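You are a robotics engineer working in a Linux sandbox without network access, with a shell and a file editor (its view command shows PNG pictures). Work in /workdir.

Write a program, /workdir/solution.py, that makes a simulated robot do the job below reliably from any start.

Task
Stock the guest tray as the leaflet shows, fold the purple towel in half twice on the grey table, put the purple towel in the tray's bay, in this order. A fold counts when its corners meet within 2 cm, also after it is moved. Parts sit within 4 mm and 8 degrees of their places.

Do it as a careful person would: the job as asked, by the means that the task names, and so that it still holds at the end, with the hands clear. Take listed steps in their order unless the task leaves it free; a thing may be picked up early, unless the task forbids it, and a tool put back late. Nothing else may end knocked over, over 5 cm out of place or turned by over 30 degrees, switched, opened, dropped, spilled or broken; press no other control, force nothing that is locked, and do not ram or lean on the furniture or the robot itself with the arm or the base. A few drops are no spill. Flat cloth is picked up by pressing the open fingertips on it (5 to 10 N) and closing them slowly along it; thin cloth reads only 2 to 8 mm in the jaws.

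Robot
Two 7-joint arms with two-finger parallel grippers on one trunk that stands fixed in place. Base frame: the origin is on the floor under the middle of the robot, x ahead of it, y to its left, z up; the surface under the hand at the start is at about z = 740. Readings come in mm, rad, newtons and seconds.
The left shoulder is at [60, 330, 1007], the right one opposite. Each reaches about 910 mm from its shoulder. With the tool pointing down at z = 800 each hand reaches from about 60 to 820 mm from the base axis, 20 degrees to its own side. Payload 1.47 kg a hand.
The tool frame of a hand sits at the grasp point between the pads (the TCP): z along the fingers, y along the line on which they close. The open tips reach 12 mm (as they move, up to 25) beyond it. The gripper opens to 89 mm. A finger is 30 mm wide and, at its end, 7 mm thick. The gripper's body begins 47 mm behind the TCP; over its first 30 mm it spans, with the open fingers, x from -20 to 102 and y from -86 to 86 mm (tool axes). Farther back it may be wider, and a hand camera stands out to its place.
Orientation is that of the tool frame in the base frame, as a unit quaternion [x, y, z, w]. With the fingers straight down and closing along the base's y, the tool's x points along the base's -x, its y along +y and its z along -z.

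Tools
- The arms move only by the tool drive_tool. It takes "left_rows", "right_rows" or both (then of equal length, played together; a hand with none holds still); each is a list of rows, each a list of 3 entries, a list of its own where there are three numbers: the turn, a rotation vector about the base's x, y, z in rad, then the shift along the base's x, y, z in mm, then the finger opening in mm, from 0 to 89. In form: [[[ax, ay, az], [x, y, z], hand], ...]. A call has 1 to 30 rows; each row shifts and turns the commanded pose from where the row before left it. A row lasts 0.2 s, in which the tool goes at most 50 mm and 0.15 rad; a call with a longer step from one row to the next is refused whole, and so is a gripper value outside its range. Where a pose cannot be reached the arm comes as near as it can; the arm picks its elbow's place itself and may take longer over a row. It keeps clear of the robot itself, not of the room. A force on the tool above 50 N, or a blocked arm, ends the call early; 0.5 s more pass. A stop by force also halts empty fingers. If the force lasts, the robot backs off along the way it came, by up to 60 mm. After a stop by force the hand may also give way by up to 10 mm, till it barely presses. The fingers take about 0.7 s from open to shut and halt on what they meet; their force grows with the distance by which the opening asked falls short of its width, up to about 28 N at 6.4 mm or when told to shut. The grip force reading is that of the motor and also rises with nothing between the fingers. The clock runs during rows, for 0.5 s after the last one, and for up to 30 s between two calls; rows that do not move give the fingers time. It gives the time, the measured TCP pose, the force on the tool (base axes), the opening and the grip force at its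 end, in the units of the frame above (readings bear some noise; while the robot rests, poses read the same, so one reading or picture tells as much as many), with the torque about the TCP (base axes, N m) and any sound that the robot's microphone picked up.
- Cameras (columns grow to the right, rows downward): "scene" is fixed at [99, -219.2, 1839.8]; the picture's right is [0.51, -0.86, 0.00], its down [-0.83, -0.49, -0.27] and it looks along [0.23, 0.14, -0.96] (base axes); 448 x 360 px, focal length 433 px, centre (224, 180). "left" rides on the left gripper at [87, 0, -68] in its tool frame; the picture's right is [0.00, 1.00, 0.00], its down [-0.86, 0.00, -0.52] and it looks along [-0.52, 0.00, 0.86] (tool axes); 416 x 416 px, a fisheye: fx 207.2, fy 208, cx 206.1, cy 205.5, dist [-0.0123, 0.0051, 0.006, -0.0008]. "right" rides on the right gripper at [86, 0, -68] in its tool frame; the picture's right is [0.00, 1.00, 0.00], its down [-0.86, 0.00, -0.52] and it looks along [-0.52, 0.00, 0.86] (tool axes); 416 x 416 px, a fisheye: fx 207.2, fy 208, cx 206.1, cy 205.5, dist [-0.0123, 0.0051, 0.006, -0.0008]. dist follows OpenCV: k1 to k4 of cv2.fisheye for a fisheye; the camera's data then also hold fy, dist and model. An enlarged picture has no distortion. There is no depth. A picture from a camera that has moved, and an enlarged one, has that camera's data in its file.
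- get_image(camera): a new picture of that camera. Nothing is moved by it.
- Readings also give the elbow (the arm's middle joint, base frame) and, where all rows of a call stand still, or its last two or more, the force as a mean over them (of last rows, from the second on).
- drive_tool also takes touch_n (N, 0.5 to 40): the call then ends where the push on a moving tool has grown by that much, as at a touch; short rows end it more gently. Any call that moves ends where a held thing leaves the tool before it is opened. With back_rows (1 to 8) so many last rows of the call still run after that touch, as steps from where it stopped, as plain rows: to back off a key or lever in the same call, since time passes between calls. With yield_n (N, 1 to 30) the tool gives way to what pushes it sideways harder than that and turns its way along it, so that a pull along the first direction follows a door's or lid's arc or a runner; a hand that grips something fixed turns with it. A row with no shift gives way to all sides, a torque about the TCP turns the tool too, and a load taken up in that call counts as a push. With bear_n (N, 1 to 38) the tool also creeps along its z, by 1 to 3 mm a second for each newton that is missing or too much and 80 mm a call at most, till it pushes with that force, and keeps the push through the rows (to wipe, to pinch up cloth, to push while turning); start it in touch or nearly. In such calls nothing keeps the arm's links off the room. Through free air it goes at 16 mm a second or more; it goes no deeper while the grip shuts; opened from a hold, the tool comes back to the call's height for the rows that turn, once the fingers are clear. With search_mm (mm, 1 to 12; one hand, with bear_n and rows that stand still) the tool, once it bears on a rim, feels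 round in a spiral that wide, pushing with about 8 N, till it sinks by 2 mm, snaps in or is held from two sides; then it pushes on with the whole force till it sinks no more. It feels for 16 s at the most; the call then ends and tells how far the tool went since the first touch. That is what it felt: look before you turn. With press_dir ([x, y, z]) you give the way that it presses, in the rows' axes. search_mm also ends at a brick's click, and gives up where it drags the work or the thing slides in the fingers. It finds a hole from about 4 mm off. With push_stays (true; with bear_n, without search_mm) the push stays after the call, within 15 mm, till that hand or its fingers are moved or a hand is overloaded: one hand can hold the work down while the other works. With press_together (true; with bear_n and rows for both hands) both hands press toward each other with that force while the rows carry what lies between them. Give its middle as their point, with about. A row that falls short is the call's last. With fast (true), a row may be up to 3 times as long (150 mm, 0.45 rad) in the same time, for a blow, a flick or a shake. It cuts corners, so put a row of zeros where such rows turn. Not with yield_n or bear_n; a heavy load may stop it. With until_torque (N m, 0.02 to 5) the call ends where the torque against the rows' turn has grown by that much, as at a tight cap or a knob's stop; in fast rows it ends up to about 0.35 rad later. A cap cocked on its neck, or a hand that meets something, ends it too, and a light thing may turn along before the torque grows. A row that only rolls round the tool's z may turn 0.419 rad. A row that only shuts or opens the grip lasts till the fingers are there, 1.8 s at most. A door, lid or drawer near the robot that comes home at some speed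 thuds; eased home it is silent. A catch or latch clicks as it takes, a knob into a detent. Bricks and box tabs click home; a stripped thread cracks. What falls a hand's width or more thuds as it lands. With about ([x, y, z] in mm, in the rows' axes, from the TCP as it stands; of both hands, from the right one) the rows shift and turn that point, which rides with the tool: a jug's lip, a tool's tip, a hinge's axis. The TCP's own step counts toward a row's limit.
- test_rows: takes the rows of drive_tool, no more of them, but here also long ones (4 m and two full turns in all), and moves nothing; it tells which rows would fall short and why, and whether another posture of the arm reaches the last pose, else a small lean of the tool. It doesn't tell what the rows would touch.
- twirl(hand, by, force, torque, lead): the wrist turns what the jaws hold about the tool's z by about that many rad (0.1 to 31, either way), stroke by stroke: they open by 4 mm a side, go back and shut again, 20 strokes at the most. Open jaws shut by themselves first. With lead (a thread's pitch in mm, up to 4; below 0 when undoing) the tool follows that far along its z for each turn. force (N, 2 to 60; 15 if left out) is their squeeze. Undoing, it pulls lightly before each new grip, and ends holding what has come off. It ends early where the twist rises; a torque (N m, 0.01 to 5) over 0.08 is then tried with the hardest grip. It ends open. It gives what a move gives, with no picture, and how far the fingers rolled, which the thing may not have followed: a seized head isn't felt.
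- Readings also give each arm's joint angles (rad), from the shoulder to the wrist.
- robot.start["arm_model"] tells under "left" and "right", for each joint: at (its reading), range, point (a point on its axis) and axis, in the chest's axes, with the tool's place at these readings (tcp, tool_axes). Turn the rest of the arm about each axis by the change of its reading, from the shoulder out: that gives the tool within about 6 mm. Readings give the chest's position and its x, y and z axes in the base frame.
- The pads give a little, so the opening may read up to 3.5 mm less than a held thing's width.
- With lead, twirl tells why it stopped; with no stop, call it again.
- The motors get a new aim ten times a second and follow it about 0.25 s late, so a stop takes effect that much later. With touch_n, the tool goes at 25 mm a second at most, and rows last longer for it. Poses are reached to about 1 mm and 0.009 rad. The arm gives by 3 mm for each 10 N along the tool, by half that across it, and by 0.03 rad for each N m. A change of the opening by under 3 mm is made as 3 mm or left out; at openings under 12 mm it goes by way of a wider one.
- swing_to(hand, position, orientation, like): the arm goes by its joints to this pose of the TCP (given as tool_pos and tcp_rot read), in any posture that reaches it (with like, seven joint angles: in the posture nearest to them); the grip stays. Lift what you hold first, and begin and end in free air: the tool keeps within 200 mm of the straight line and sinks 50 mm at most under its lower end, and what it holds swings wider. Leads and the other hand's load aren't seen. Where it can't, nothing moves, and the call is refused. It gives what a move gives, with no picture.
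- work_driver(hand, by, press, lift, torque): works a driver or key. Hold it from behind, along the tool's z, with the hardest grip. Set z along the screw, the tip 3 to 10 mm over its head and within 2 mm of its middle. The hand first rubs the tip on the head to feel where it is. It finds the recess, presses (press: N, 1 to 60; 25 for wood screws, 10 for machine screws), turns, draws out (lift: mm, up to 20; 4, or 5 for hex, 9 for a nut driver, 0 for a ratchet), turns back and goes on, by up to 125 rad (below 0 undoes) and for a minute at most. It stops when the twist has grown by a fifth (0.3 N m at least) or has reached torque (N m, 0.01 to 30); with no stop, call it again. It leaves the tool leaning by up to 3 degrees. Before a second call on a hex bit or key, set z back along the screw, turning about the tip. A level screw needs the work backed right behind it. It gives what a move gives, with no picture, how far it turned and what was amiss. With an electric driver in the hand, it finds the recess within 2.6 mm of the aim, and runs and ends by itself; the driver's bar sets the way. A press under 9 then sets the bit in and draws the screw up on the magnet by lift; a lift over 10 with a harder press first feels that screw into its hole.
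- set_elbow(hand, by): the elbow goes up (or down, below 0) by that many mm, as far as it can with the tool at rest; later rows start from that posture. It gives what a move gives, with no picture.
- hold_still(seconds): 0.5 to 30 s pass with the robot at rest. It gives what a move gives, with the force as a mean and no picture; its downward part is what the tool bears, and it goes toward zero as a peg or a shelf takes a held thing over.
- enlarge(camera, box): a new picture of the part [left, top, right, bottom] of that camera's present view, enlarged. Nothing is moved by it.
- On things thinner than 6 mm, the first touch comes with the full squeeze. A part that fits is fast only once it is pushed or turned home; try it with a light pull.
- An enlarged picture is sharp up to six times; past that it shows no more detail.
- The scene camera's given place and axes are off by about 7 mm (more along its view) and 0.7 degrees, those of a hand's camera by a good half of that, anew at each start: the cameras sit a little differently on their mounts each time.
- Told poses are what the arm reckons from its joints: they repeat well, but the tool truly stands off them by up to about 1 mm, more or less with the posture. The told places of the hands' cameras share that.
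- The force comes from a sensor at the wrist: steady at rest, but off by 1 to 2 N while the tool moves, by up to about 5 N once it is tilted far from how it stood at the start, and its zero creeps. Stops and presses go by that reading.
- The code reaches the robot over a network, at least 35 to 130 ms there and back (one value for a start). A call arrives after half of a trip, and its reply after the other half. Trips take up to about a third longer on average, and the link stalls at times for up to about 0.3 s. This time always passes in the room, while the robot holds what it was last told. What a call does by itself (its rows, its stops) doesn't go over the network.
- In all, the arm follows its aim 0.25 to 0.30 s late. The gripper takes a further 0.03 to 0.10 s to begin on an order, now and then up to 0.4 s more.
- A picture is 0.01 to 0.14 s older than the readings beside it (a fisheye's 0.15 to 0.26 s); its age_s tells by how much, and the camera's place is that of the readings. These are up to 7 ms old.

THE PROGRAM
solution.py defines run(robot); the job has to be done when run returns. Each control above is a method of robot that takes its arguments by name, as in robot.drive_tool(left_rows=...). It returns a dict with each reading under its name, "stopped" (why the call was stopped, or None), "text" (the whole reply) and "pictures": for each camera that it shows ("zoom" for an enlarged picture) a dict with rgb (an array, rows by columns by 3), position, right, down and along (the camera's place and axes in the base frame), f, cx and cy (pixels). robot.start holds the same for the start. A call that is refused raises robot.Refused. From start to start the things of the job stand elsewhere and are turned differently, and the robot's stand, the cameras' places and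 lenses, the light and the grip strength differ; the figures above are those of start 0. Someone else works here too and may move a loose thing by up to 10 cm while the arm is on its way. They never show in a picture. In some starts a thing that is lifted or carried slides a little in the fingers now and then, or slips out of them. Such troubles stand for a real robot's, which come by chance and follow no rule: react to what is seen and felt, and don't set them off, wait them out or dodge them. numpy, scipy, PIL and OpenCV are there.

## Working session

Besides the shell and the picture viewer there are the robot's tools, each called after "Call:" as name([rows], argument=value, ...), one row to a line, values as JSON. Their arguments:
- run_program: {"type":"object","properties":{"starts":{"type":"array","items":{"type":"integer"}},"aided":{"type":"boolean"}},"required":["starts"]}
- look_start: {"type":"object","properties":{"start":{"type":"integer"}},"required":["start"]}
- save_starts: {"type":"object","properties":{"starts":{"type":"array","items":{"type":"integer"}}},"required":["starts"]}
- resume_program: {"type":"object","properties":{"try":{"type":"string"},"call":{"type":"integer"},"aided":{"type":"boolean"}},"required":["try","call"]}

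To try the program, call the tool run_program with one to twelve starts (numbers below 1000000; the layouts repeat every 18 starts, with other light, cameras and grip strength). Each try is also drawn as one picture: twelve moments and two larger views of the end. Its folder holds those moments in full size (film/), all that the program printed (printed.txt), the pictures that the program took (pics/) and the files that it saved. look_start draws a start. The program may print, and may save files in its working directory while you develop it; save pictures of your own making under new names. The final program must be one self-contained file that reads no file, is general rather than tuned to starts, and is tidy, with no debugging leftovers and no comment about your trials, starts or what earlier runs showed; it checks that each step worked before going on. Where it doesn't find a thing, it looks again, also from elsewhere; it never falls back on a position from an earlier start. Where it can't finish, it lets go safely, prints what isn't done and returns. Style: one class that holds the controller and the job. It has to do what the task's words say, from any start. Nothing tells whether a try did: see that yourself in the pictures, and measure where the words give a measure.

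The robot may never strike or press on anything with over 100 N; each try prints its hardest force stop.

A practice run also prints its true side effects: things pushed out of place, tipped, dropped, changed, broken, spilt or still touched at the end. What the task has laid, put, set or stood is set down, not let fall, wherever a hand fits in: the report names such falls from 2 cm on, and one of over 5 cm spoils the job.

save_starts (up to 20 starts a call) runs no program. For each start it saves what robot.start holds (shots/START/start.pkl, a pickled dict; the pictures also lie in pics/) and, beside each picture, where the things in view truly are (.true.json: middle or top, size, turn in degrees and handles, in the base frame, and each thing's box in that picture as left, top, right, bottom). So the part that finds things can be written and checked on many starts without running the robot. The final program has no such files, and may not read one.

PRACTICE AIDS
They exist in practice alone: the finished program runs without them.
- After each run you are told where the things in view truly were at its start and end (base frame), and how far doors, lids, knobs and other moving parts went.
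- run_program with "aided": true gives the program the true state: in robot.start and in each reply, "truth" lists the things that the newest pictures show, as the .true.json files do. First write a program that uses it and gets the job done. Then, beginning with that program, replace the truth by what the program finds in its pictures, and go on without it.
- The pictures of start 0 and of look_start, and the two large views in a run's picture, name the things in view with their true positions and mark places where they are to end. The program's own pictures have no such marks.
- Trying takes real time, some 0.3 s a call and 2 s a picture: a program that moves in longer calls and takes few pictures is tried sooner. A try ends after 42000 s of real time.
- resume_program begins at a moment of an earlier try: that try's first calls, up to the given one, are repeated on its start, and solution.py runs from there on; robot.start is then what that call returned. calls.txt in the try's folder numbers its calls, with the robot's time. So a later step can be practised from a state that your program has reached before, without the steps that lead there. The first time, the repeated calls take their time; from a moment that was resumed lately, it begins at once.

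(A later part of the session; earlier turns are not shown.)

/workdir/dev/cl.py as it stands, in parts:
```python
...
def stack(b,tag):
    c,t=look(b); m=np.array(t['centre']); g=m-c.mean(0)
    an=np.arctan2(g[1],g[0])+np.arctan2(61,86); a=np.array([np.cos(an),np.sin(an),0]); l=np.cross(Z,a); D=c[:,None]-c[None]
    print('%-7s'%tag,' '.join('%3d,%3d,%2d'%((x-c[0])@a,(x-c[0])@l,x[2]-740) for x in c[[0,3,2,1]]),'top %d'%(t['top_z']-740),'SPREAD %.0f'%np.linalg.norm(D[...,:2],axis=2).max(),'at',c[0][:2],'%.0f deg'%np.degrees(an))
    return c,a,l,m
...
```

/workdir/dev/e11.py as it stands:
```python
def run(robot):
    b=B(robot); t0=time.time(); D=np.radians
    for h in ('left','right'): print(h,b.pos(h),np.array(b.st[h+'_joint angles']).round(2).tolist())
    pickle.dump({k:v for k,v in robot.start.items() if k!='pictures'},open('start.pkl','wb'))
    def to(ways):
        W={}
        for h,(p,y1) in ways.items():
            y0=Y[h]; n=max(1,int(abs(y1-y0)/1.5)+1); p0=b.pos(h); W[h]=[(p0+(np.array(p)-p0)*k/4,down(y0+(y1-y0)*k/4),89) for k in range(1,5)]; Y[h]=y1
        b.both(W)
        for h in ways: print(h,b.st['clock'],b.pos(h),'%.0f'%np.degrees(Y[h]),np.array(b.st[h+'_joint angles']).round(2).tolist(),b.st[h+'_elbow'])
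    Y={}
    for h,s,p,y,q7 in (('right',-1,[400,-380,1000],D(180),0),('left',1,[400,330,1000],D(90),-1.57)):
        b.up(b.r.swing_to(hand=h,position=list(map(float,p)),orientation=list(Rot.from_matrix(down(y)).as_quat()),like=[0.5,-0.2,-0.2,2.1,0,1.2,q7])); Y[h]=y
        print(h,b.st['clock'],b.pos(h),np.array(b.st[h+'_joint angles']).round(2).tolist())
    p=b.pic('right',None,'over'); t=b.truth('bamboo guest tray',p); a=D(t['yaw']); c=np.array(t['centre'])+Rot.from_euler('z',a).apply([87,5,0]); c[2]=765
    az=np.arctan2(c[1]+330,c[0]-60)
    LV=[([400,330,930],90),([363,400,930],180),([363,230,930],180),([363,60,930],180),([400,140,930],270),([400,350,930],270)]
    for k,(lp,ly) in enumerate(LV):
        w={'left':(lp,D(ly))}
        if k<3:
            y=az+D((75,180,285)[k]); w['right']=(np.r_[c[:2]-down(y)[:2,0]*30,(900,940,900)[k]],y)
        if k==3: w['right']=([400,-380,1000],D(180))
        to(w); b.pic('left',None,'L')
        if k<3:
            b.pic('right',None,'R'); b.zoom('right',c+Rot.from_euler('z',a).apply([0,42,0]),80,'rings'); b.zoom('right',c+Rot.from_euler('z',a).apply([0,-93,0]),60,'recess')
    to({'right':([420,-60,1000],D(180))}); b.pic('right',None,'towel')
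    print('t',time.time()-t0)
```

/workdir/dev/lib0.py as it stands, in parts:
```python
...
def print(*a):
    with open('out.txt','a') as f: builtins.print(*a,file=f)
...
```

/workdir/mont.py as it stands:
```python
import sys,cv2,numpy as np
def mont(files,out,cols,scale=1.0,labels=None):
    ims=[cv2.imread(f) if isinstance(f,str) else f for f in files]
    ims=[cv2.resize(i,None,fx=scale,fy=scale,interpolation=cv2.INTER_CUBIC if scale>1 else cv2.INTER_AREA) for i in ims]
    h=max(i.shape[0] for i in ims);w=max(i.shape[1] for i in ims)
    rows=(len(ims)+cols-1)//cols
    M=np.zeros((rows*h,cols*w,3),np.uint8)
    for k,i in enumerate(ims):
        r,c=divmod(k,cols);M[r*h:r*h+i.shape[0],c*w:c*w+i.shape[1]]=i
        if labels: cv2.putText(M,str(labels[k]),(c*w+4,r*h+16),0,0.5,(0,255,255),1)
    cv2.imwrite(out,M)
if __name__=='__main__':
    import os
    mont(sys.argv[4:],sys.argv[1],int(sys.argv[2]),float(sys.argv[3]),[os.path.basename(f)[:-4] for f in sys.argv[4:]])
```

View /workdir/v/a.png

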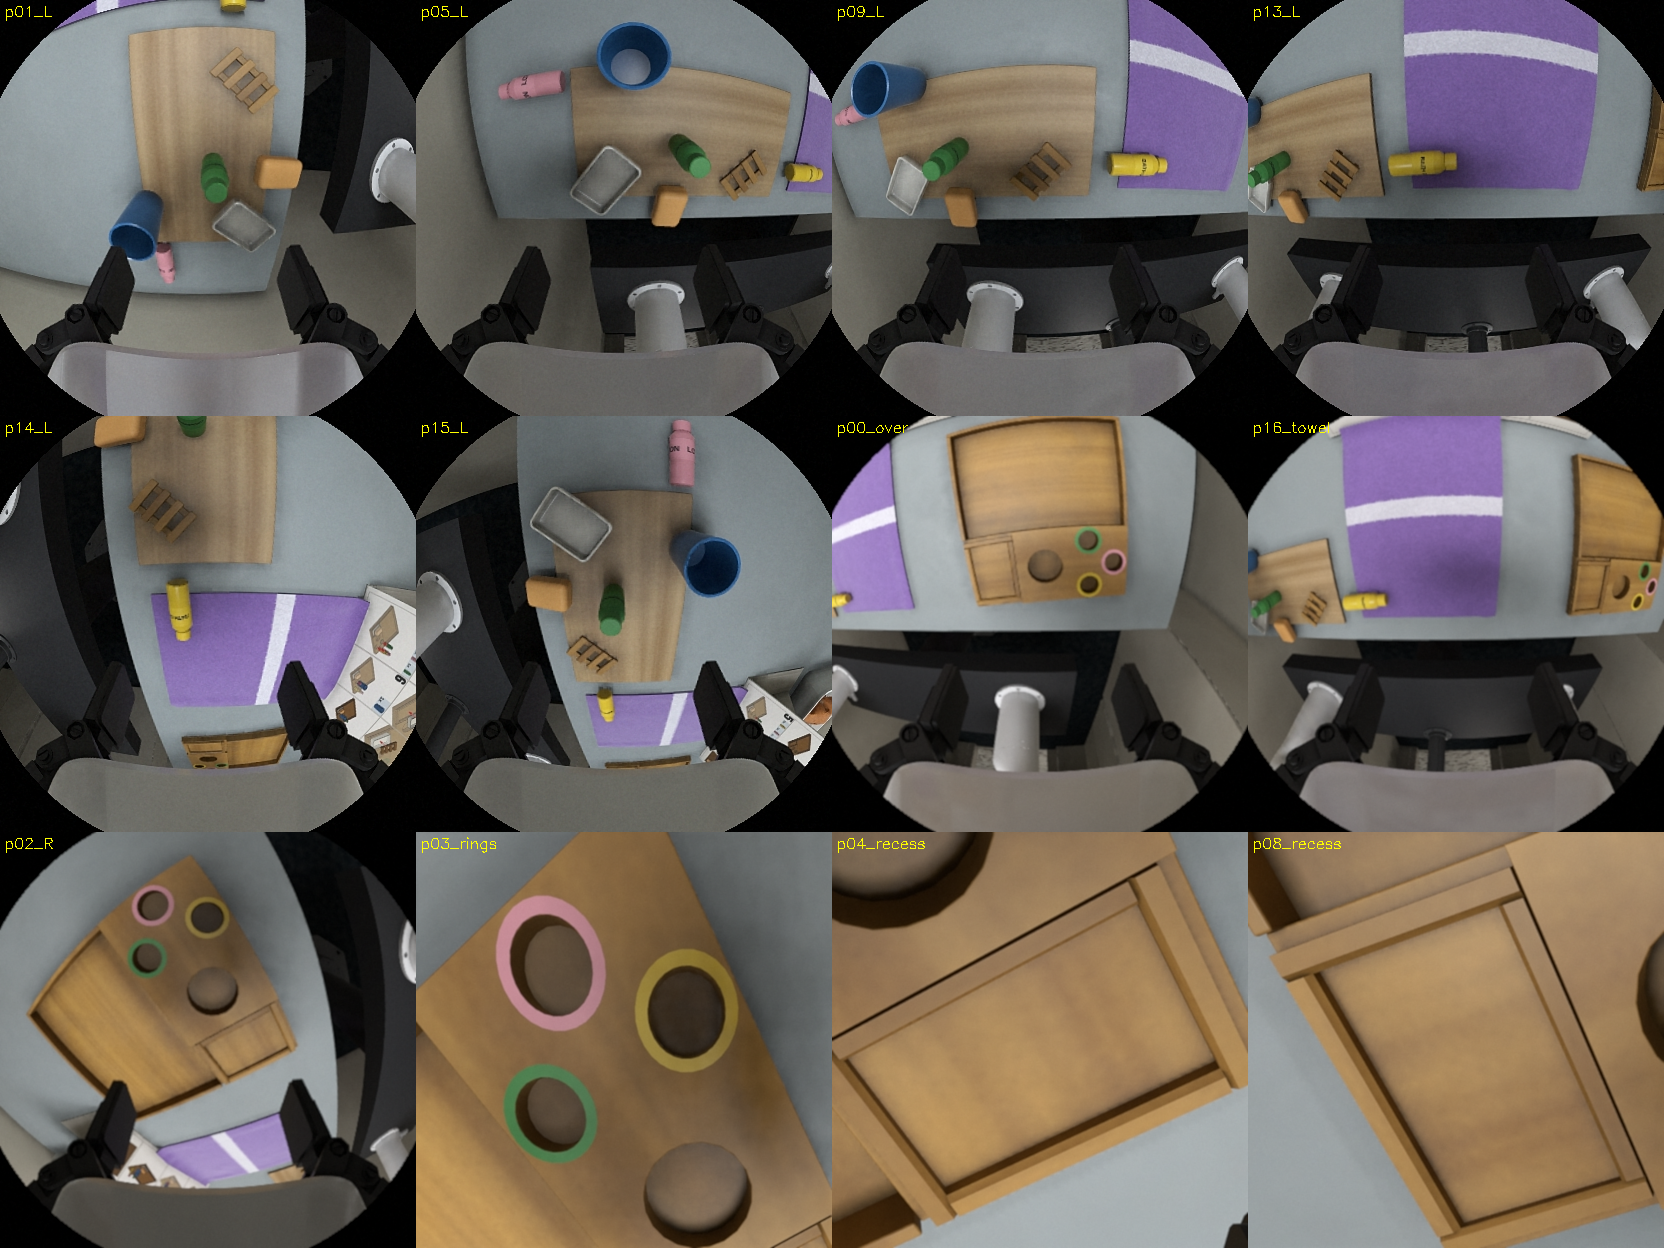

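```bash
mkdir -p /workdir/src; cd /workdir/src; cat > a_geometry.py <<'E'
"""Stock the guest tray, fold the purple towel twice and lay it in the tray's bay.

Lengths are in mm and angles in rad. A pose is a 4x4 matrix. Everything is found with the hand
cameras, by fitting the outlines of simple solid models to the edges in their pictures.
"""
from types import SimpleNamespace

import cv2
import numpy as np
from scipy.spatial.transform import Rotation

TABLE = 740.0
UP = np.array([0.0, 0.0, 1.0])
HANDS = ("left", "right")


# ---------------------------------------------------------------------------------------- geometry

def unit(vector):
    vector = np.asarray(vector, float)
    return vector / (np.linalg.norm(vector, axis=-1, keepdims=True) + 1e-12)


def wrap(angle):
    return (angle + np.pi) % (2 * np.pi) - np.pi


def heading(vector):
    return np.arctan2(vector[1], vector[0])


def turn(vector):
    return Rotation.from_rotvec(vector).as_matrix()


def turn_between(first, second):
    """The rotation vector, in base axes, that takes one pose's orientation to another's."""
    return Rotation.from_matrix(second[:3, :3] @ first[:3, :3].T).as_rotvec()


def frame(position=(0, 0, 0), rotation=np.eye(3)):
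    pose = np.eye(4)
    pose[:3, :3], pose[:3, 3] = rotation, position
    return pose


def shifted(pose, shift):
    return frame(pose[:3, 3] + shift, pose[:3, :3])


def inverse(pose):
    return frame(-pose[:3, 3] @ pose[:3, :3], pose[:3, :3].T)


def outward(pose, points):
    """Points given in a pose's frame, as seen from outside it."""
    return np.asarray(points) @ pose[:3, :3].T + pose[:3, 3]


def inward(pose, points):
    return (np.asarray(points) - pose[:3, 3]) @ pose[:3, :3]


def block(x, y, z, radius=0):
    """An upright box with rounded corners, from its spans: middle, half sizes and radius."""
    spans = np.array([x, y, z], float)
    return np.r_[spans.mean(1), np.ptp(spans, axis=1) / 2, radius]


def distance(blocks, points):
    """Signed distance from points to the nearest of some blocks."""
    out = np.abs(points[..., None, :] - blocks[:, :3]) - blocks[:, 3:6]
    radius = blocks[:, 6]
    x, y, z = out[..., 0] + radius, out[..., 1] + radius, out[..., 2]
    side = np.hypot(np.maximum(x, 0), np.maximum(y, 0)) + np.minimum(np.maximum(x, y), 0) - radius
    return (np.hypot(np.maximum(side, 0), np.maximum(z, 0)) + np.minimum(np.maximum(side, z), 0)).min(-1)


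def rim(length, width, z, radius=0, x=0, y=0):
    """The corners of a level rectangle with rounded corners."""
    angles = np.linspace(0, np.pi / 2, 7 if radius else 1)
    points = []
    for quarter, (sx, sy) in enumerate(((1, 1), (-1, 1), (-1, -1), (1, -1))):
        for angle in angles + quarter * np.pi / 2:
            points.append([x + sx * (length / 2 - radius) + radius * np.cos(angle),
                           y + sy * (width / 2 - radius) + radius * np.sin(angle), z])
    return np.array(points)


def circle(radius, z, x=0, y=0):
    return rim(2 * radius, 2 * radius, z, radius, x, y)


def along(corners, spacing):
    """Evenly spaced points on a closed polygon, and its direction at each."""
    steps = np.roll(corners, -1, 0) - corners
    lengths = np.linalg.norm(steps, axis=1)
    ends = np.cumsum(lengths)
    places = np.arange(spacing / 2, ends[-1], spacing)
    side = np.searchsorted(ends, places)
    directions = unit(steps[side])
    return corners[side] + directions * (places - ends[side] + lengths[side])[:, None], directions


def fingertip(opening):
    """How far the fingertips reach beyond the TCP."""
    return float(np.interp(opening, [0, 15, 28, 44, 56, 70, 89], [24.6, 25.2, 25.1, 23.7, 22, 18.8, 12.5]))


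def gripper_blocks(opening):
    """The gripper, its camera and the wrist, in the tool frame."""
    tip, gap = fingertip(opening), opening / 2
    blocks = [block((-20, 37), (-52, 52), (-150, -47), 15), block((30, 102), (-26, 26), (-112, -47)),
              block((-53, -30), (-25, 25), (-115, -75)), block((-52, 52), (-52, 52), (-290, -140), 50)]
    for side in (-1, 1):
        for wide, thick, near, far in ((15, 8, 0, 10), (15, 12, 10, 30), (16, 20, 30, 40), (19, 30, 40, 52),
                                       (19, 41, 52, 85)):
            blocks.append(block((-wide, wide), (side * gap, side * (gap + thick)), (tip - far, tip - near)))
    return np.array(blocks)
E
cat > c_vision.py <<'E'


# ------------------------------------------------------------------------------------------ vision

def eye_pose(view):
    return view.told @ view.camera.correction


def project(view, points):
    """Pixel places of points; those behind the camera land far outside the picture."""
    x, y, z = np.moveaxis(inward(eye_pose(view), points), -1, 0)
    if view.fisheye is None:
        scale = 1 / np.maximum(z, 1e-3)
    else:
        off = np.hypot(x, y) + 1e-9
        angle = np.minimum(np.arctan2(off, z), 1.6)
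        scale = angle * np.polyval(np.r_[view.fisheye[::-1], 1], angle ** 2) / off
    return np.stack([x * scale, y * scale], -1) * view.focal + view.centre


def sample(image, pixels):
    places = np.clip(pixels - 0.5, -9, 999).astype(np.float32)
    return cv2.remap(image, places, None, cv2.INTER_LINEAR)


def make_view(picture, camera, tool, opening):
    """A picture with its camera, in Lab colours, and the part of it that shows the room."""
    axes = Rotation.from_matrix(np.array([picture[name] for name in ("right", "down", "along")]).T).as_matrix()
    view = SimpleNamespace(told=frame(picture["position"], axes), camera=camera, tool=tool,
                           focal=np.array([picture["f"], picture.get("fy", picture["f"])]),
                           centre=np.array([picture["cx"], picture["cy"]]),
                           fisheye=np.array(picture["dist"]) if picture.get("model") else None)
    rgb = cv2.GaussianBlur(np.asarray(picture["rgb"], np.float32), (0, 0), 0.7)
    rows, columns = np.indices(rgb.shape[:2])
    room = np.ones(rgb.shape[:2], np.uint8)
    if view.fisheye is not None:
        room[np.hypot(columns - view.centre[0], rows - view.centre[1]) > 1.07 * view.focal[0]] = 0
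        room[rows > view.centre[1] + 0.6 * view.focal[1]] = 0
    for solid in gripper_blocks(opening)[4:]:
        corners = solid[:3] + (solid[3:6] + 1) * (np.indices((2, 2, 2)).reshape(3, -1).T * 2 - 1)
        pixels = np.clip(project(view, outward(tool, corners)), -9999, 9999)
        cv2.fillConvexPoly(room, cv2.convexHull(pixels.astype(np.int32)), 0)
    view.room = cv2.erode(room, np.ones((5, 5), np.uint8), borderValue=0).astype(np.float32)
    if camera.grey is None:
        camera.grey = table_grey(view, rgb)
    view.rgb = rgb * (0.55 / camera.grey)
    view.lab = cv2.cvtColor(np.clip(view.rgb * 0.75, 0, 1), cv2.COLOR_RGB2Lab)
    return view


def table_grey(view, rgb):
    """The colour of the grey table in a wide picture: the commonest of its pale colours."""
    ground = ground_grid(view.told[:2, 3], 260, 5, TABLE)
    pixels = project(view, ground)
    colours = sample(rgb, pixels)[sample(view.room, pixels) > 0.5]
    pale = colours[(np.ptp(colours, axis=1) < 0.27 * colours.max(1)) & (colours.max(1) > 60)]
    pale = pale[pale.sum(1) >= np.percentile(pale.sum(1), 35)]
    return np.median(pale, 0).astype(np.float32)


def ground_grid(middle, reach, cell, z):
    """A level square of points; x grows with the column and y with the row."""
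    steps = np.arange(-reach, reach + cell / 2, cell)
    x, y = np.meshgrid(middle[0] + steps, middle[1] + steps)
    return np.stack([x, y, np.full_like(x, z, float)], -1)


def outline(shape, eye):
    """Points and directions of the edges that a shape shows to an eye in its own frame."""
    loops = [line for line in shape.lines if eye[2] > line[0, 2] + 5]
    for hull in shape.hulls:
        rays = hull - eye
        ahead = unit(rays.mean(0))
        right = unit(np.cross(ahead, [0.31, 0.55, 0.13]))
        flat = rays @ np.c_[right, np.cross(ahead, right)] / np.maximum(rays @ ahead, 1)[:, None]
        loops.append(hull[cv2.convexHull(flat.astype(np.float32), returnPoints=False)[:, 0]])
    points, directions = zip(*(along(loop, shape.spacing) for loop in loops))
    return np.concatenate(points), np.concatenate(directions)


def in_sight(view, points, thing, others):
    """Which points on a thing are hidden neither by the gripper, nor by itself or others."""
    seen = sample(view.room, project(view, points)[None])[0] > 0.5
    eye = eye_pose(view)[:3, 3]
    rays = points[:, None] + unit(eye - points)[:, None] * np.r_[2.5, 5, 8:130:7][:, None]
    for other in [thing] + [other for other in others if other is not thing]:
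        local = inward(other.pose, rays[seen])
        near = (np.abs(local) < other.shape.half + 3).all(-1)
        hidden = np.zeros(near.shape, bool)
        hidden[near] = distance(other.shape.blocks, local[near]) < (-0.7 if other is thing else other.shape.halo)
        seen[seen] = ~hidden.any(1)
    return seen


def match_edges(view, thing, others, reach):
    """For each visible point of a thing's outline, the likeliest edge within reach in a picture.

    Gives the points, the growth of their image offset per mm, that offset and the edge's clearness.
    """
    points, directions = outline(thing.shape, inward(thing.pose, eye_pose(view)[:3, 3]))
    points, directions = outward(thing.pose, points), directions @ thing.pose[:3, :3].T
    seen = in_sight(view, points, thing, others)
    if seen.sum() < 8:
        return None
    points, directions = points[seen], directions[seen]
    pixels = project(view, points)
    slopes = project(view, points[:, None] + np.eye(3)) - pixels[:, None]
    tangents = unit(np.einsum("ni,nij->nj", directions, slopes))
    normals = tangents[:, ::-1] * [-1, 1]
    growth = np.einsum("nij,nj->ni", slopes, normals)
    span = max(2.0, reach * np.median(np.linalg.norm(growth, axis=1)))
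    steps = np.arange(-np.ceil(span) - 2, np.ceil(span) + 3)
    strips = [sample(view.lab, (pixels + side * tangents)[:, None] + normals[:, None] * steps[:, None])
              for side in (-1.5, 0, 1.5)]
    across = np.linalg.norm(np.gradient(sum(strips) / 3, axis=1), axis=2)
    lengthwise = np.linalg.norm(strips[2] - strips[0], axis=2) / 3
    before, middle, after = across[:, :-2], across[:, 1:-1], across[:, 2:]
    strength = np.maximum(middle - 1.5 * lengthwise[:, 1:-1], 0) ** 2
    clearness = strength / (strength + 0.8 ** 2) * ((middle >= before) & (middle > after))
    best = np.argmax(clearness * middle ** 0.3 * np.exp(-2 * (steps[1:-1] / span) ** 2), axis=1)
    before, middle, after, clearness = (v[np.arange(len(best)), best] for v in (before, middle, after, clearness))
    offset = steps[1:-1][best] + np.clip((after - before) / (2 * (2 * middle - before - after) + 1e-6), -1, 1)
    return points, growth, offset, clearness


def fit(things, views, others=(), reaches=(5, 3, 2, 1.2, 1), doubt=(9, 9, 9, 0.3, 0.3, 0.3), camera=None):
    """Move things until their outlines lie on the edges in the views, and rate each by its support.

    doubt tells how far shift and turn may depart from the first guess. With a camera, the place of
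    that camera on its hand is found too.
    """
    size = 6 * len(things) + 6
    stiffness = 1 / np.r_[np.tile(doubt, len(things)), [1, 1, 0.7, 0.003, 0.003, 0.003] if camera else [1] * 6] ** 2
    gone = np.zeros(size)
    for reach in reaches:
        equations, offsets, weights, spans = [], [], [], []
        for index, thing in enumerate(things):
            support = count = 0
            for view in views:
                matches = match_edges(view, thing, others, reach)
                if matches is None:
                    continue
                points, growth, offset, clearness = matches
                scale = np.linalg.norm(growth, axis=1)
                noise = np.hypot(0.4, 0.2 * scale)
                rows = np.zeros((len(points), size))
                rows[:, 6 * index:6 * index + 6] = np.c_[growth, np.cross(points - thing.pose[:3, 3], growth)]
                if view.camera is camera:
                    eye = eye_pose(view)
                    rows[:, -6:] = -np.c_[growth @ eye[:3, :3], np.cross(points - eye[:3, 3], growth) @ eye[:3, :3]]
                equations.append(rows / noise[:, None])
                offsets.append(offset / noise)
                weights.append(clearness / 6)
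                spans.append(np.maximum(1, reach * scale / noise / 3))
                support += np.sum(clearness * np.exp(-(offset / noise / 2.5) ** 2))
                count += len(points)
            thing.support, thing.evidence = support / (count + 15), support
        if not equations:
            return
        equations, offsets, weights, spans = map(np.concatenate, (equations, offsets, weights, spans))
        step = np.zeros(size)
        for tighten in (2, 1, 1, 1):
            weighted = equations.T * (weights / (1 + ((equations @ step - offsets) / spans / tighten) ** 2))
            step = np.linalg.solve(weighted @ equations + np.diag(stiffness), weighted @ offsets - stiffness * gone)
        gone += step
        for thing, move in zip(things, step.reshape(-1, 6)):
            thing.pose = frame(thing.pose[:3, 3] + move[:3], turn(move[3:]) @ thing.pose[:3, :3])
        if camera:
            camera.correction = camera.correction @ frame(step[-6:-3], turn(step[-3:]))
E
cat > ../dev/ds.py <<'E'
import pickle,glob,sys,os,time
sys.path.insert(0,'/workdir')
from mont import mont
for f in sorted(glob.glob('/workdir/src/[a-d]_*.py')): exec(compile(open(f).read(),f,'exec'))
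np.set_printoptions(precision=2,suppress=True,linewidth=170)
def load(path):
    if isinstance(path,int): path=glob.glob('/workdir/runs/01[89]_start%d'%(path+18))[0]
    L=pickle.load(open(path+'/log.pkl','rb')); C={h:SimpleNamespace(correction=np.eye(4),grey=None) for h in HANDS}; V=[]; T={}
    for p in L:
        h=p['cam']; q,R,o=p[h+'_T']; v=make_view(p,C[h],frame(q,R),o); v.tag=p['tag']; v.hand=h; V.append(v)
        for t in p['truth'] or []: T.setdefault(t['name'],t)
    return V,C,T
def draw(v,things=(),s=1,others=(),col=(255,0,0)):
    im=np.clip(v.rgb*255,0,255).astype('u1'); im[v.room<0.5]//=2; im=cv2.resize(im,None,fx=s,fy=s,interpolation=cv2.INTER_CUBIC)
    for t in things:
        P,_=outline(t.shape,inward(t.pose,eye_pose(v)[:3,3])); P=outward(t.pose,P); P=P[in_sight(v,P,t,others)]
        for u in project(v,P)*s:
            if 0<=u[0]<im.shape[1]-1 and 0<=u[1]<im.shape[0]-1: im[int(u[1]),int(u[0])]=col
    return im[...,::-1].copy()
def show(ims,cols,s=1,labels=None): mont(ims,'/workdir/v/a.png',cols,s,labels)
E
cat > ../dev/m3.py <<'E'
exec(open('/workdir/dev/ds.py').read())
def tray(p):
    rings=[(87.3,101),(122.6,61.4),(52.1,61.3)]
    lines=[circle(r,25,*c) for c in rings for r in (p[0],p[1])]+[circle(p[2],25,87.3,p[3])]
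    return SimpleNamespace(lines=lines,hulls=[],spacing=3,blocks=np.array([block((-145,145),(-125,125),(0,5))]),half=np.array([150,130,30]),halo=0)
S=[]
for n in range(18):
    V,C,T=load(n); t=T['bamboo guest tray']; th=SimpleNamespace(shape=tray([20,15,30,-10]),pose=frame([*t['centre'][:2],740],turn(UP*np.radians(t['yaw']))))
    W=[v for v in V if v.hand=='right' and v.tag!='towel']
    fit([th],W,reaches=(8,5,4,3,2,2,1,1),doubt=(9,9,.05,1e-4,1e-4,.3),camera=C['right'])
    print(n,'%.2f'%th.support,th.pose[:3,3]-[*t['centre'][:2],740],'%.2f'%(np.degrees(heading(th.pose[:3,0]))-t['yaw']),C['right'].correction[:3,3],np.degrees(turn_between(np.eye(4),C['right'].correction)),C['right'].grey,C['left'].grey)
    S.append((th,W))
def section(axis,rng,span,S):
    u=np.arange(*rng,0.2); z=np.arange(32,-2,-0.2); M=np.zeros((len(z),len(u))); N=M+1e-3
    for th,W in S:
        for v in W:
            if v.tag not in('recess','rings','R'): continue
            A=0;K=0
            for s in np.linspace(*span,7):
                U,Z=np.meshgrid(u,z); X=np.stack([U,U*0+s,Z] if axis==0 else [U*0+s,U,Z],-1); px=project(v,outward(th.pose,X)); k=sample(v.room,px)>0.99
                A=A+np.gradient(sample(v.lab,px),axis=1)*k[...,None]; K=K+k
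            g=np.linalg.norm(A,axis=2)/(K+1e-6); w=(K>2)*(0.1 if v.tag=='R' else 1); M+=w*np.log1p(g/0.1); N+=w
    M/=N; im=cv2.applyColorMap(np.clip(M/M.max()*255,0,255).astype('u1'),cv2.COLORMAP_INFERNO); im=cv2.resize(im,None,fx=2,fy=2)
    for x in np.arange(np.ceil(rng[0]/5)*5,rng[1],5): j=int((x-rng[0])*10); im[::5,j]=(255,255,0); cv2.putText(im,'%d'%x,(j-10,12),0,0.4,(255,255,255))
    for y in range(0,31,5): j=int((32-y)*10); im[j,::5]=(255,255,0); cv2.putText(im,'%d'%y,(0,j),0,0.4,(255,255,255))
    return im
show([section(0,(22,152),(-105,-70),S),section(1,(-135,-5),(75,100),S)],1)
pickle.dump([th.pose for th,W in S],open('tray0.pkl','wb'))
E
cd ../dev; time python3 m3.py
```

```text
0 0.32 [-5.85 -1.42 -0.03] -0.90 [ 1.07  5.65 -5.96] [-0.49  0.13 -0.  ] [177.02 176.39 165.04] [148.03 148.7  140.14]
1 0.60 [ 1.08 -0.51 -0.  ] -0.37 [-0.46 -1.74 -1.75] [ 0.39  0.09 -0.36] [205.96 215.57 206.86] [185.91 186.79 171.39]
2 0.64 [ 0.86  0.62 -0.01] -0.05 [ 2.2  -1.97 -1.98] [-0.14 -0.26  0.04] [155.78 156.28 147.46] [156.79 155.95 142.2 ]
3 0.65 [ 0.58 -0.22 -0.  ] 0.04 [-2.06  0.42 -0.22] [ 0.13 -0.23 -0.03] [175.57 175.24 166.98] [142.82 142.46 137.93]
4 0.64 [0.57 0.45 0.  ] -0.76 [-2.51 -0.49  0.21] [-0.28  0.11  0.1 ] [157.98 158.72 157.53] [165.44 163.52 159.78]
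5 0.63 [-0.44  1.44  0.02] 0.15 [-0.22 -3.22  3.06] [ 0.11 -0.13 -0.08] [167.48 174.28 176.12] [150.54 159.36 161.92]
6 0.64 [0.44 0.34 0.  ] -0.66 [-1.01 -2.1  -0.17] [ 0.11  0.38 -0.  ] [150.52 153.17 148.4 ] [147.87 151.48 144.25]
7 0.35 [-7.63 -0.38 -0.04] -1.40 [-1.27  4.33 -6.9 ] [-0.47 -0.02 -0.1 ] [169.19 180.47 184.03] [160.14 156.62 151.88]
8 0.34 [-5.84 -2.39  0.01] -0.36 [-2.18  3.81  2.42] [-0.69 -0.05  0.06] [180.02 173.18 161.73] [158.48 153.95 143.24]
9 0.62 [-0.79  0.37  0.01] -0.02 [ 4.08 -2.39  1.77] [-0.12  0.27 -0.1 ] [181.44 179.92 167.5 ] [156.39 145.24 130.46]
10 0.35 [-7.67 -0.33 -0.03] -2.30 [ 0.38  2.09 -7.35] [-0.17  0.02 -0.02] [176.42 179.99 178.95] [168.68 171.04 167.29]
11 0.34 [-7.19 -0.17 -0.04] -0.64 [-0.61  2.29 -8.44] [-0.22  0.09 -0.01] [192.35 199.18 184.94] [157.41 165.27 159.  ]
12 0.64 [-1.18 -0.76  0.01] -0.00 [-1.65 -0.57  3.14] [-0.25 -0.12  0.09] [179.31 180.36 175.6 ] [200.14 206.01 197.93]
13 0.59 [ 0.47  0.48 -0.02] 0.09 [ 2.36 -2.93 -6.4 ] [ 0.68 -0.02 -0.14] [165.54 169.19 162.3 ] [173.05 179.01 172.9 ]
14 0.63 [-0.82  0.65 -0.02] 0.09 [-2.37 -1.84 -4.39] [-0.44 -0.29  0.07] [161.29 166.39 170.66] [153.92 153.78 146.22]
15 0.33 [ 3.72 -1.78 -0.03] 0.72 [-0.58  5.   -5.12] [-0.08 -0.07  0.02] [151.34 151.74 143.13] [182.37 186.45 178.94]
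16 0.36 [-5.27 -1.79 -0.05] 0.27 [  0.02   3.16 -10.28] [-0.12  0.18  0.08] [160.79 160.35 154.65] [164.71 165.17 157.01]
17 0.34 [-0.58  4.76 -0.04] 0.12 [ 1.7   4.14 -8.91] [-0.1   0.06 -0.01] [169.74 182.02 181.3 ] [148.37 158.63 155.27]
real	1m11.843s
user	1m7.210s
sys	0m11.062s
```

View /workdir/v/a.png

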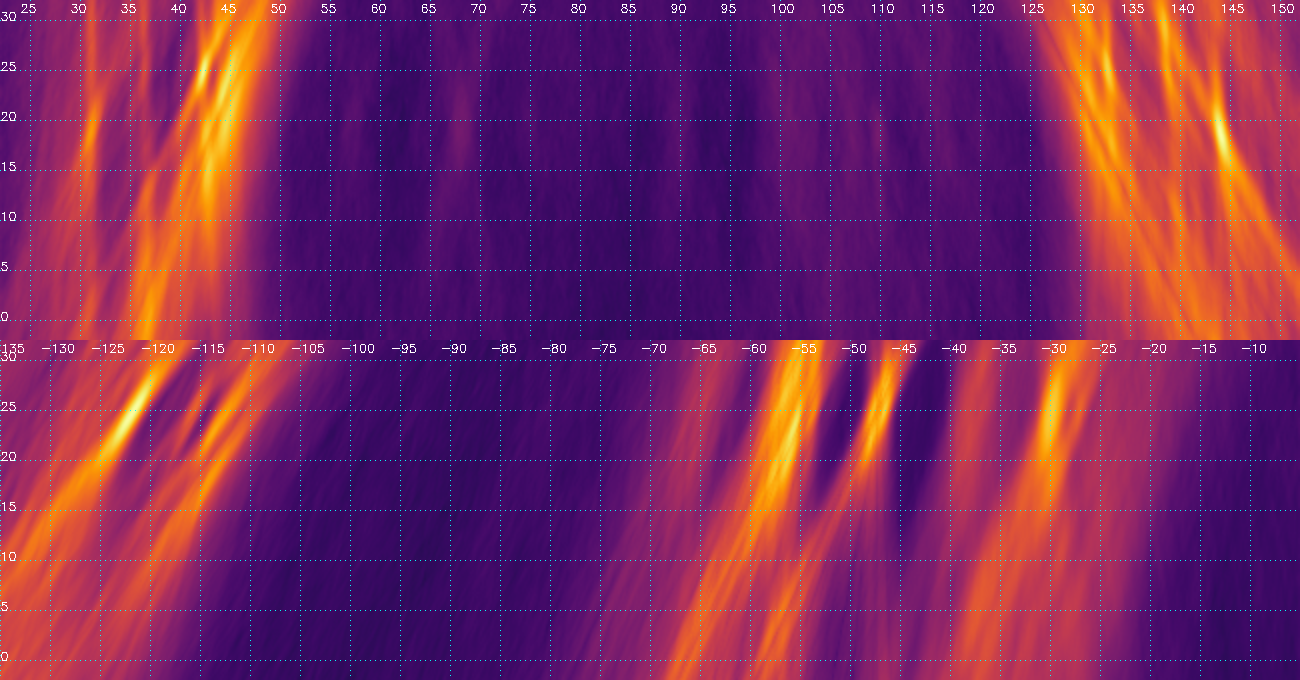

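```bash
cd /workdir/dev; cat >> ds.py <<'E'
def measure(lines,S,reach=1.2,tags=None,names=None):
    """per loop: shift x,y,z and growth in x,y"""
    for k,line in enumerate(lines):
        A=[];B=[];Wt=[]; c=(line.max(0)+line.min(0))/2; h=np.ptp(line,axis=0)/2+1e-6
        for th,W in S:
            t=SimpleNamespace(shape=SimpleNamespace(**{**vars(th.shape),'lines':[line],'hulls':[]}),pose=th.pose)
            for v in W:
                if tags and v.tag not in tags: continue
                m=match_edges(v,t,(),reach)
                if m is None: continue
                P,g,o,w=m; P=(inward(th.pose,P)-c)/h; g=g@th.pose[:3,:3]; n=np.hypot(0.4,0.2*np.linalg.norm(g,axis=1))
                A.append(np.c_[g,g[:,:2]*P[:,:2]]/n[:,None]); B.append(o/n); Wt.append(w)
        A,B,Wt=map(np.concatenate,(A,B,Wt)); x=np.zeros(5)
        for i in range(12):
            w=Wt/(1+(A@x-B)**2); x=np.linalg.solve((A.T*w)@A+np.eye(5),(A.T*w)@B)
        print(k,'centre',c+x[:3],'size',2*(h[:2]+x[3:]),'was',c,2*h[:2],'support %.2f'%w.mean())
E
cat > m3.py <<'E'
exec(open('/workdir/dev/ds.py').read())
def tray():
    rings=[(87.5,101),(122.8,61.4),(52.2,61.4)]
    lines=[circle(r,25,*c) for c in rings for r in (20,15)]+[circle(30,25,87.5,0),rim(90,61,25,0,87.5,-86),rim(115,173,25,0,87.5,38.5)]
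    return SimpleNamespace(lines=lines,hulls=[],spacing=3,blocks=np.array([block((-145,145),(-125,125),(0,5))]),half=np.array([150,130,30]),halo=0)
S=[]
for n in range(18):
    V,C,T=load(n); t=T['bamboo guest tray']; th=SimpleNamespace(shape=tray(),pose=frame([*t['centre'][:2],740],turn(UP*np.radians(t['yaw']))))
    W=[v for v in V if v.hand=='right' and v.tag!='towel']
    fit([th],W,reaches=(8,5,4,3,2,2,1,1),doubt=(9,9,.05,1e-4,1e-4,.3),camera=C['right'])
    print(n,'%.2f'%th.support,th.pose[:3,3]-[*t['centre'][:2],740],'%.2f'%(np.degrees(heading(th.pose[:3,0]))-t['yaw']),C['right'].correction[:3,3],np.degrees(turn_between(np.eye(4),C['right'].correction)))
    if th.support>0.5: S.append((th,W))
measure(th.shape.lines+[rim(102,73,25,0,87.5,-86),rim(168,236,25,0,-54.5,0),rim(290,250,25),rim(290,250,0),rim(290,250,19),rim(290,250,22)],S,reach=1.6)
show([draw(v,[th],2) for v in W[1:5]],2)
E
time python3 m3.py
```

```text
0 0.56 [ 1.01 -0.37  0.02] 0.54 [1.54 3.45 5.35] [-0.18  0.03 -0.04]
1 0.55 [ 1.4  -0.57 -0.02] 0.12 [-0.07 -1.67 -5.53] [ 0.16  0.03 -0.54]
2 0.59 [ 0.85  0.24 -0.03] -359.83 [ 1.55 -1.14 -6.24] [-0.19 -0.09  0.12]
3 0.60 [ 0.49  0.09 -0.02] 0.37 [-2.43  1.13 -4.24] [-0.01 -0.16 -0.01]
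4 0.58 [ 1.89  0.8  -0.02] -1.06 [-2.48  1.43 -3.38] [-0.07  0.06  0.15]
5 0.56 [-0.51  1.27 -0.  ] 0.39 [-0.93 -2.25 -0.7 ] [0.1  0.01 0.03]
6 0.58 [ 1.65  0.95 -0.02] -0.94 [ 0.15 -0.28 -3.69] [ 0.33  0.11 -0.12]
7 0.61 [-0.37  0.51  0.02] 0.25 [-1.24  0.51  4.05] [-0.57 -0.12 -0.04]
8 0.59 [-0.54 -0.12  0.08] 0.04 [-2.89  1.3  18.32] [-0.06  0.2   0.06]
9 0.57 [-0.03 -0.54 -0.  ] -0.32 [ 3.33 -1.03 -1.35] [0.01 0.44 0.04]
10 0.61 [-0.96 -0.05  0.01] -0.72 [-0.87 -0.46  2.62] [-0.05  0.27  0.18]
11 0.59 [-0.89  0.56  0.02] 0.05 [-1.3  -0.9   5.31] [0.01 0.2  0.09]
12 0.57 [-0.05 -0.21 -0.  ] -0.38 [-0.73  1.7   0.35] [ 0.12 -0.37  0.14]
13 0.55 [ 0.42  0.32 -0.03] 0.20 [ 2.79 -3.4  -8.37] [ 0.42 -0.1  -0.22]
14 0.56 [ 0.6   0.69 -0.04] -0.18 [-2.71  0.35 -8.17] [-0.17 -0.24  0.17]
15 0.58 [ 1.15 -0.08  0.01] 0.02 [-2.53  3.58  3.9 ] [-0.1   0.23  0.09]
16 0.61 [-0.28  0.47  0.01] 0.41 [ 0.26 -1.02  2.65] [-0.15  0.06  0.06]
17 0.55 [ 0.12 -0.36  0.02] 0.07 [ 1.34 -0.38  5.06] [-0.24  0.03  0.47]
0 centre [ 87.57 101.83  25.32] size [41.29 41.38] was [ 87.5 101.   25. ] [40. 40.] support 0.72
1 centre [ 87.56 101.81  25.15] size [30.89 30.93] was [ 87.5 101.   25. ] [30. 30.] support 0.68
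2 centre [123.14  61.72  25.33] size [41.51 41.3 ] was [122.8  61.4  25. ] [40. 40.] support 0.71
3 centre [123.06  61.71  25.12] size [30.9  30.83] was [122.8  61.4  25. ] [30. 30.] support 0.67
4 centre [51.98 61.83 25.31] size [41.28 41.34] was [52.2 61.4 25. ] [40. 40.] support 0.71
5 centre [52.   61.8  25.17] size [30.9  30.88] was [52.2 61.4 25. ] [30. 30.] support 0.65
6 centre [87.42 -0.69 24.17] size [55.3  62.88] was [87.5  0.  25. ] [60. 60.] support 0.24
7 centre [ 87.68 -85.74  24.74] size [90.31 60.42] was [ 87.5 -86.   25. ] [90. 61.] support 0.39
8 centre [87.46 38.25 24.85] size [114.78 172.85] was [87.5 38.5 25. ] [115. 173.] support 0.56
9 centre [ 87.2  -86.65  25.72] size [103.71  74.72] was [ 87.5 -86.   25. ] [102.  73.] support 0.33
10 centre [-54.51  -0.11  24.73] size [169.1  238.06] was [-54.5   0.   25. ] [168. 236.] support 0.47
11 centre [ 0.02 -0.   24.63] size [289.68 249.55] was [ 0.  0. 25.] [290. 250.] support 0.51
12 centre [ 1.15 -0.22  4.18] size [288.78 248.41] was [0. 0. 0.] [290. 250.] support 0.23
13 centre [ 0.67 -0.02 20.83] size [289.29 251.62] was [ 0.  0. 19.] [290. 250.] support 0.30
14 centre [ 0.42  0.02 24.27] size [289.01 249.82] was [ 0.  0. 22.] [290. 250.] support 0.49
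real	0m27.807s
user	0m21.638s
sys	0m6.714s
```

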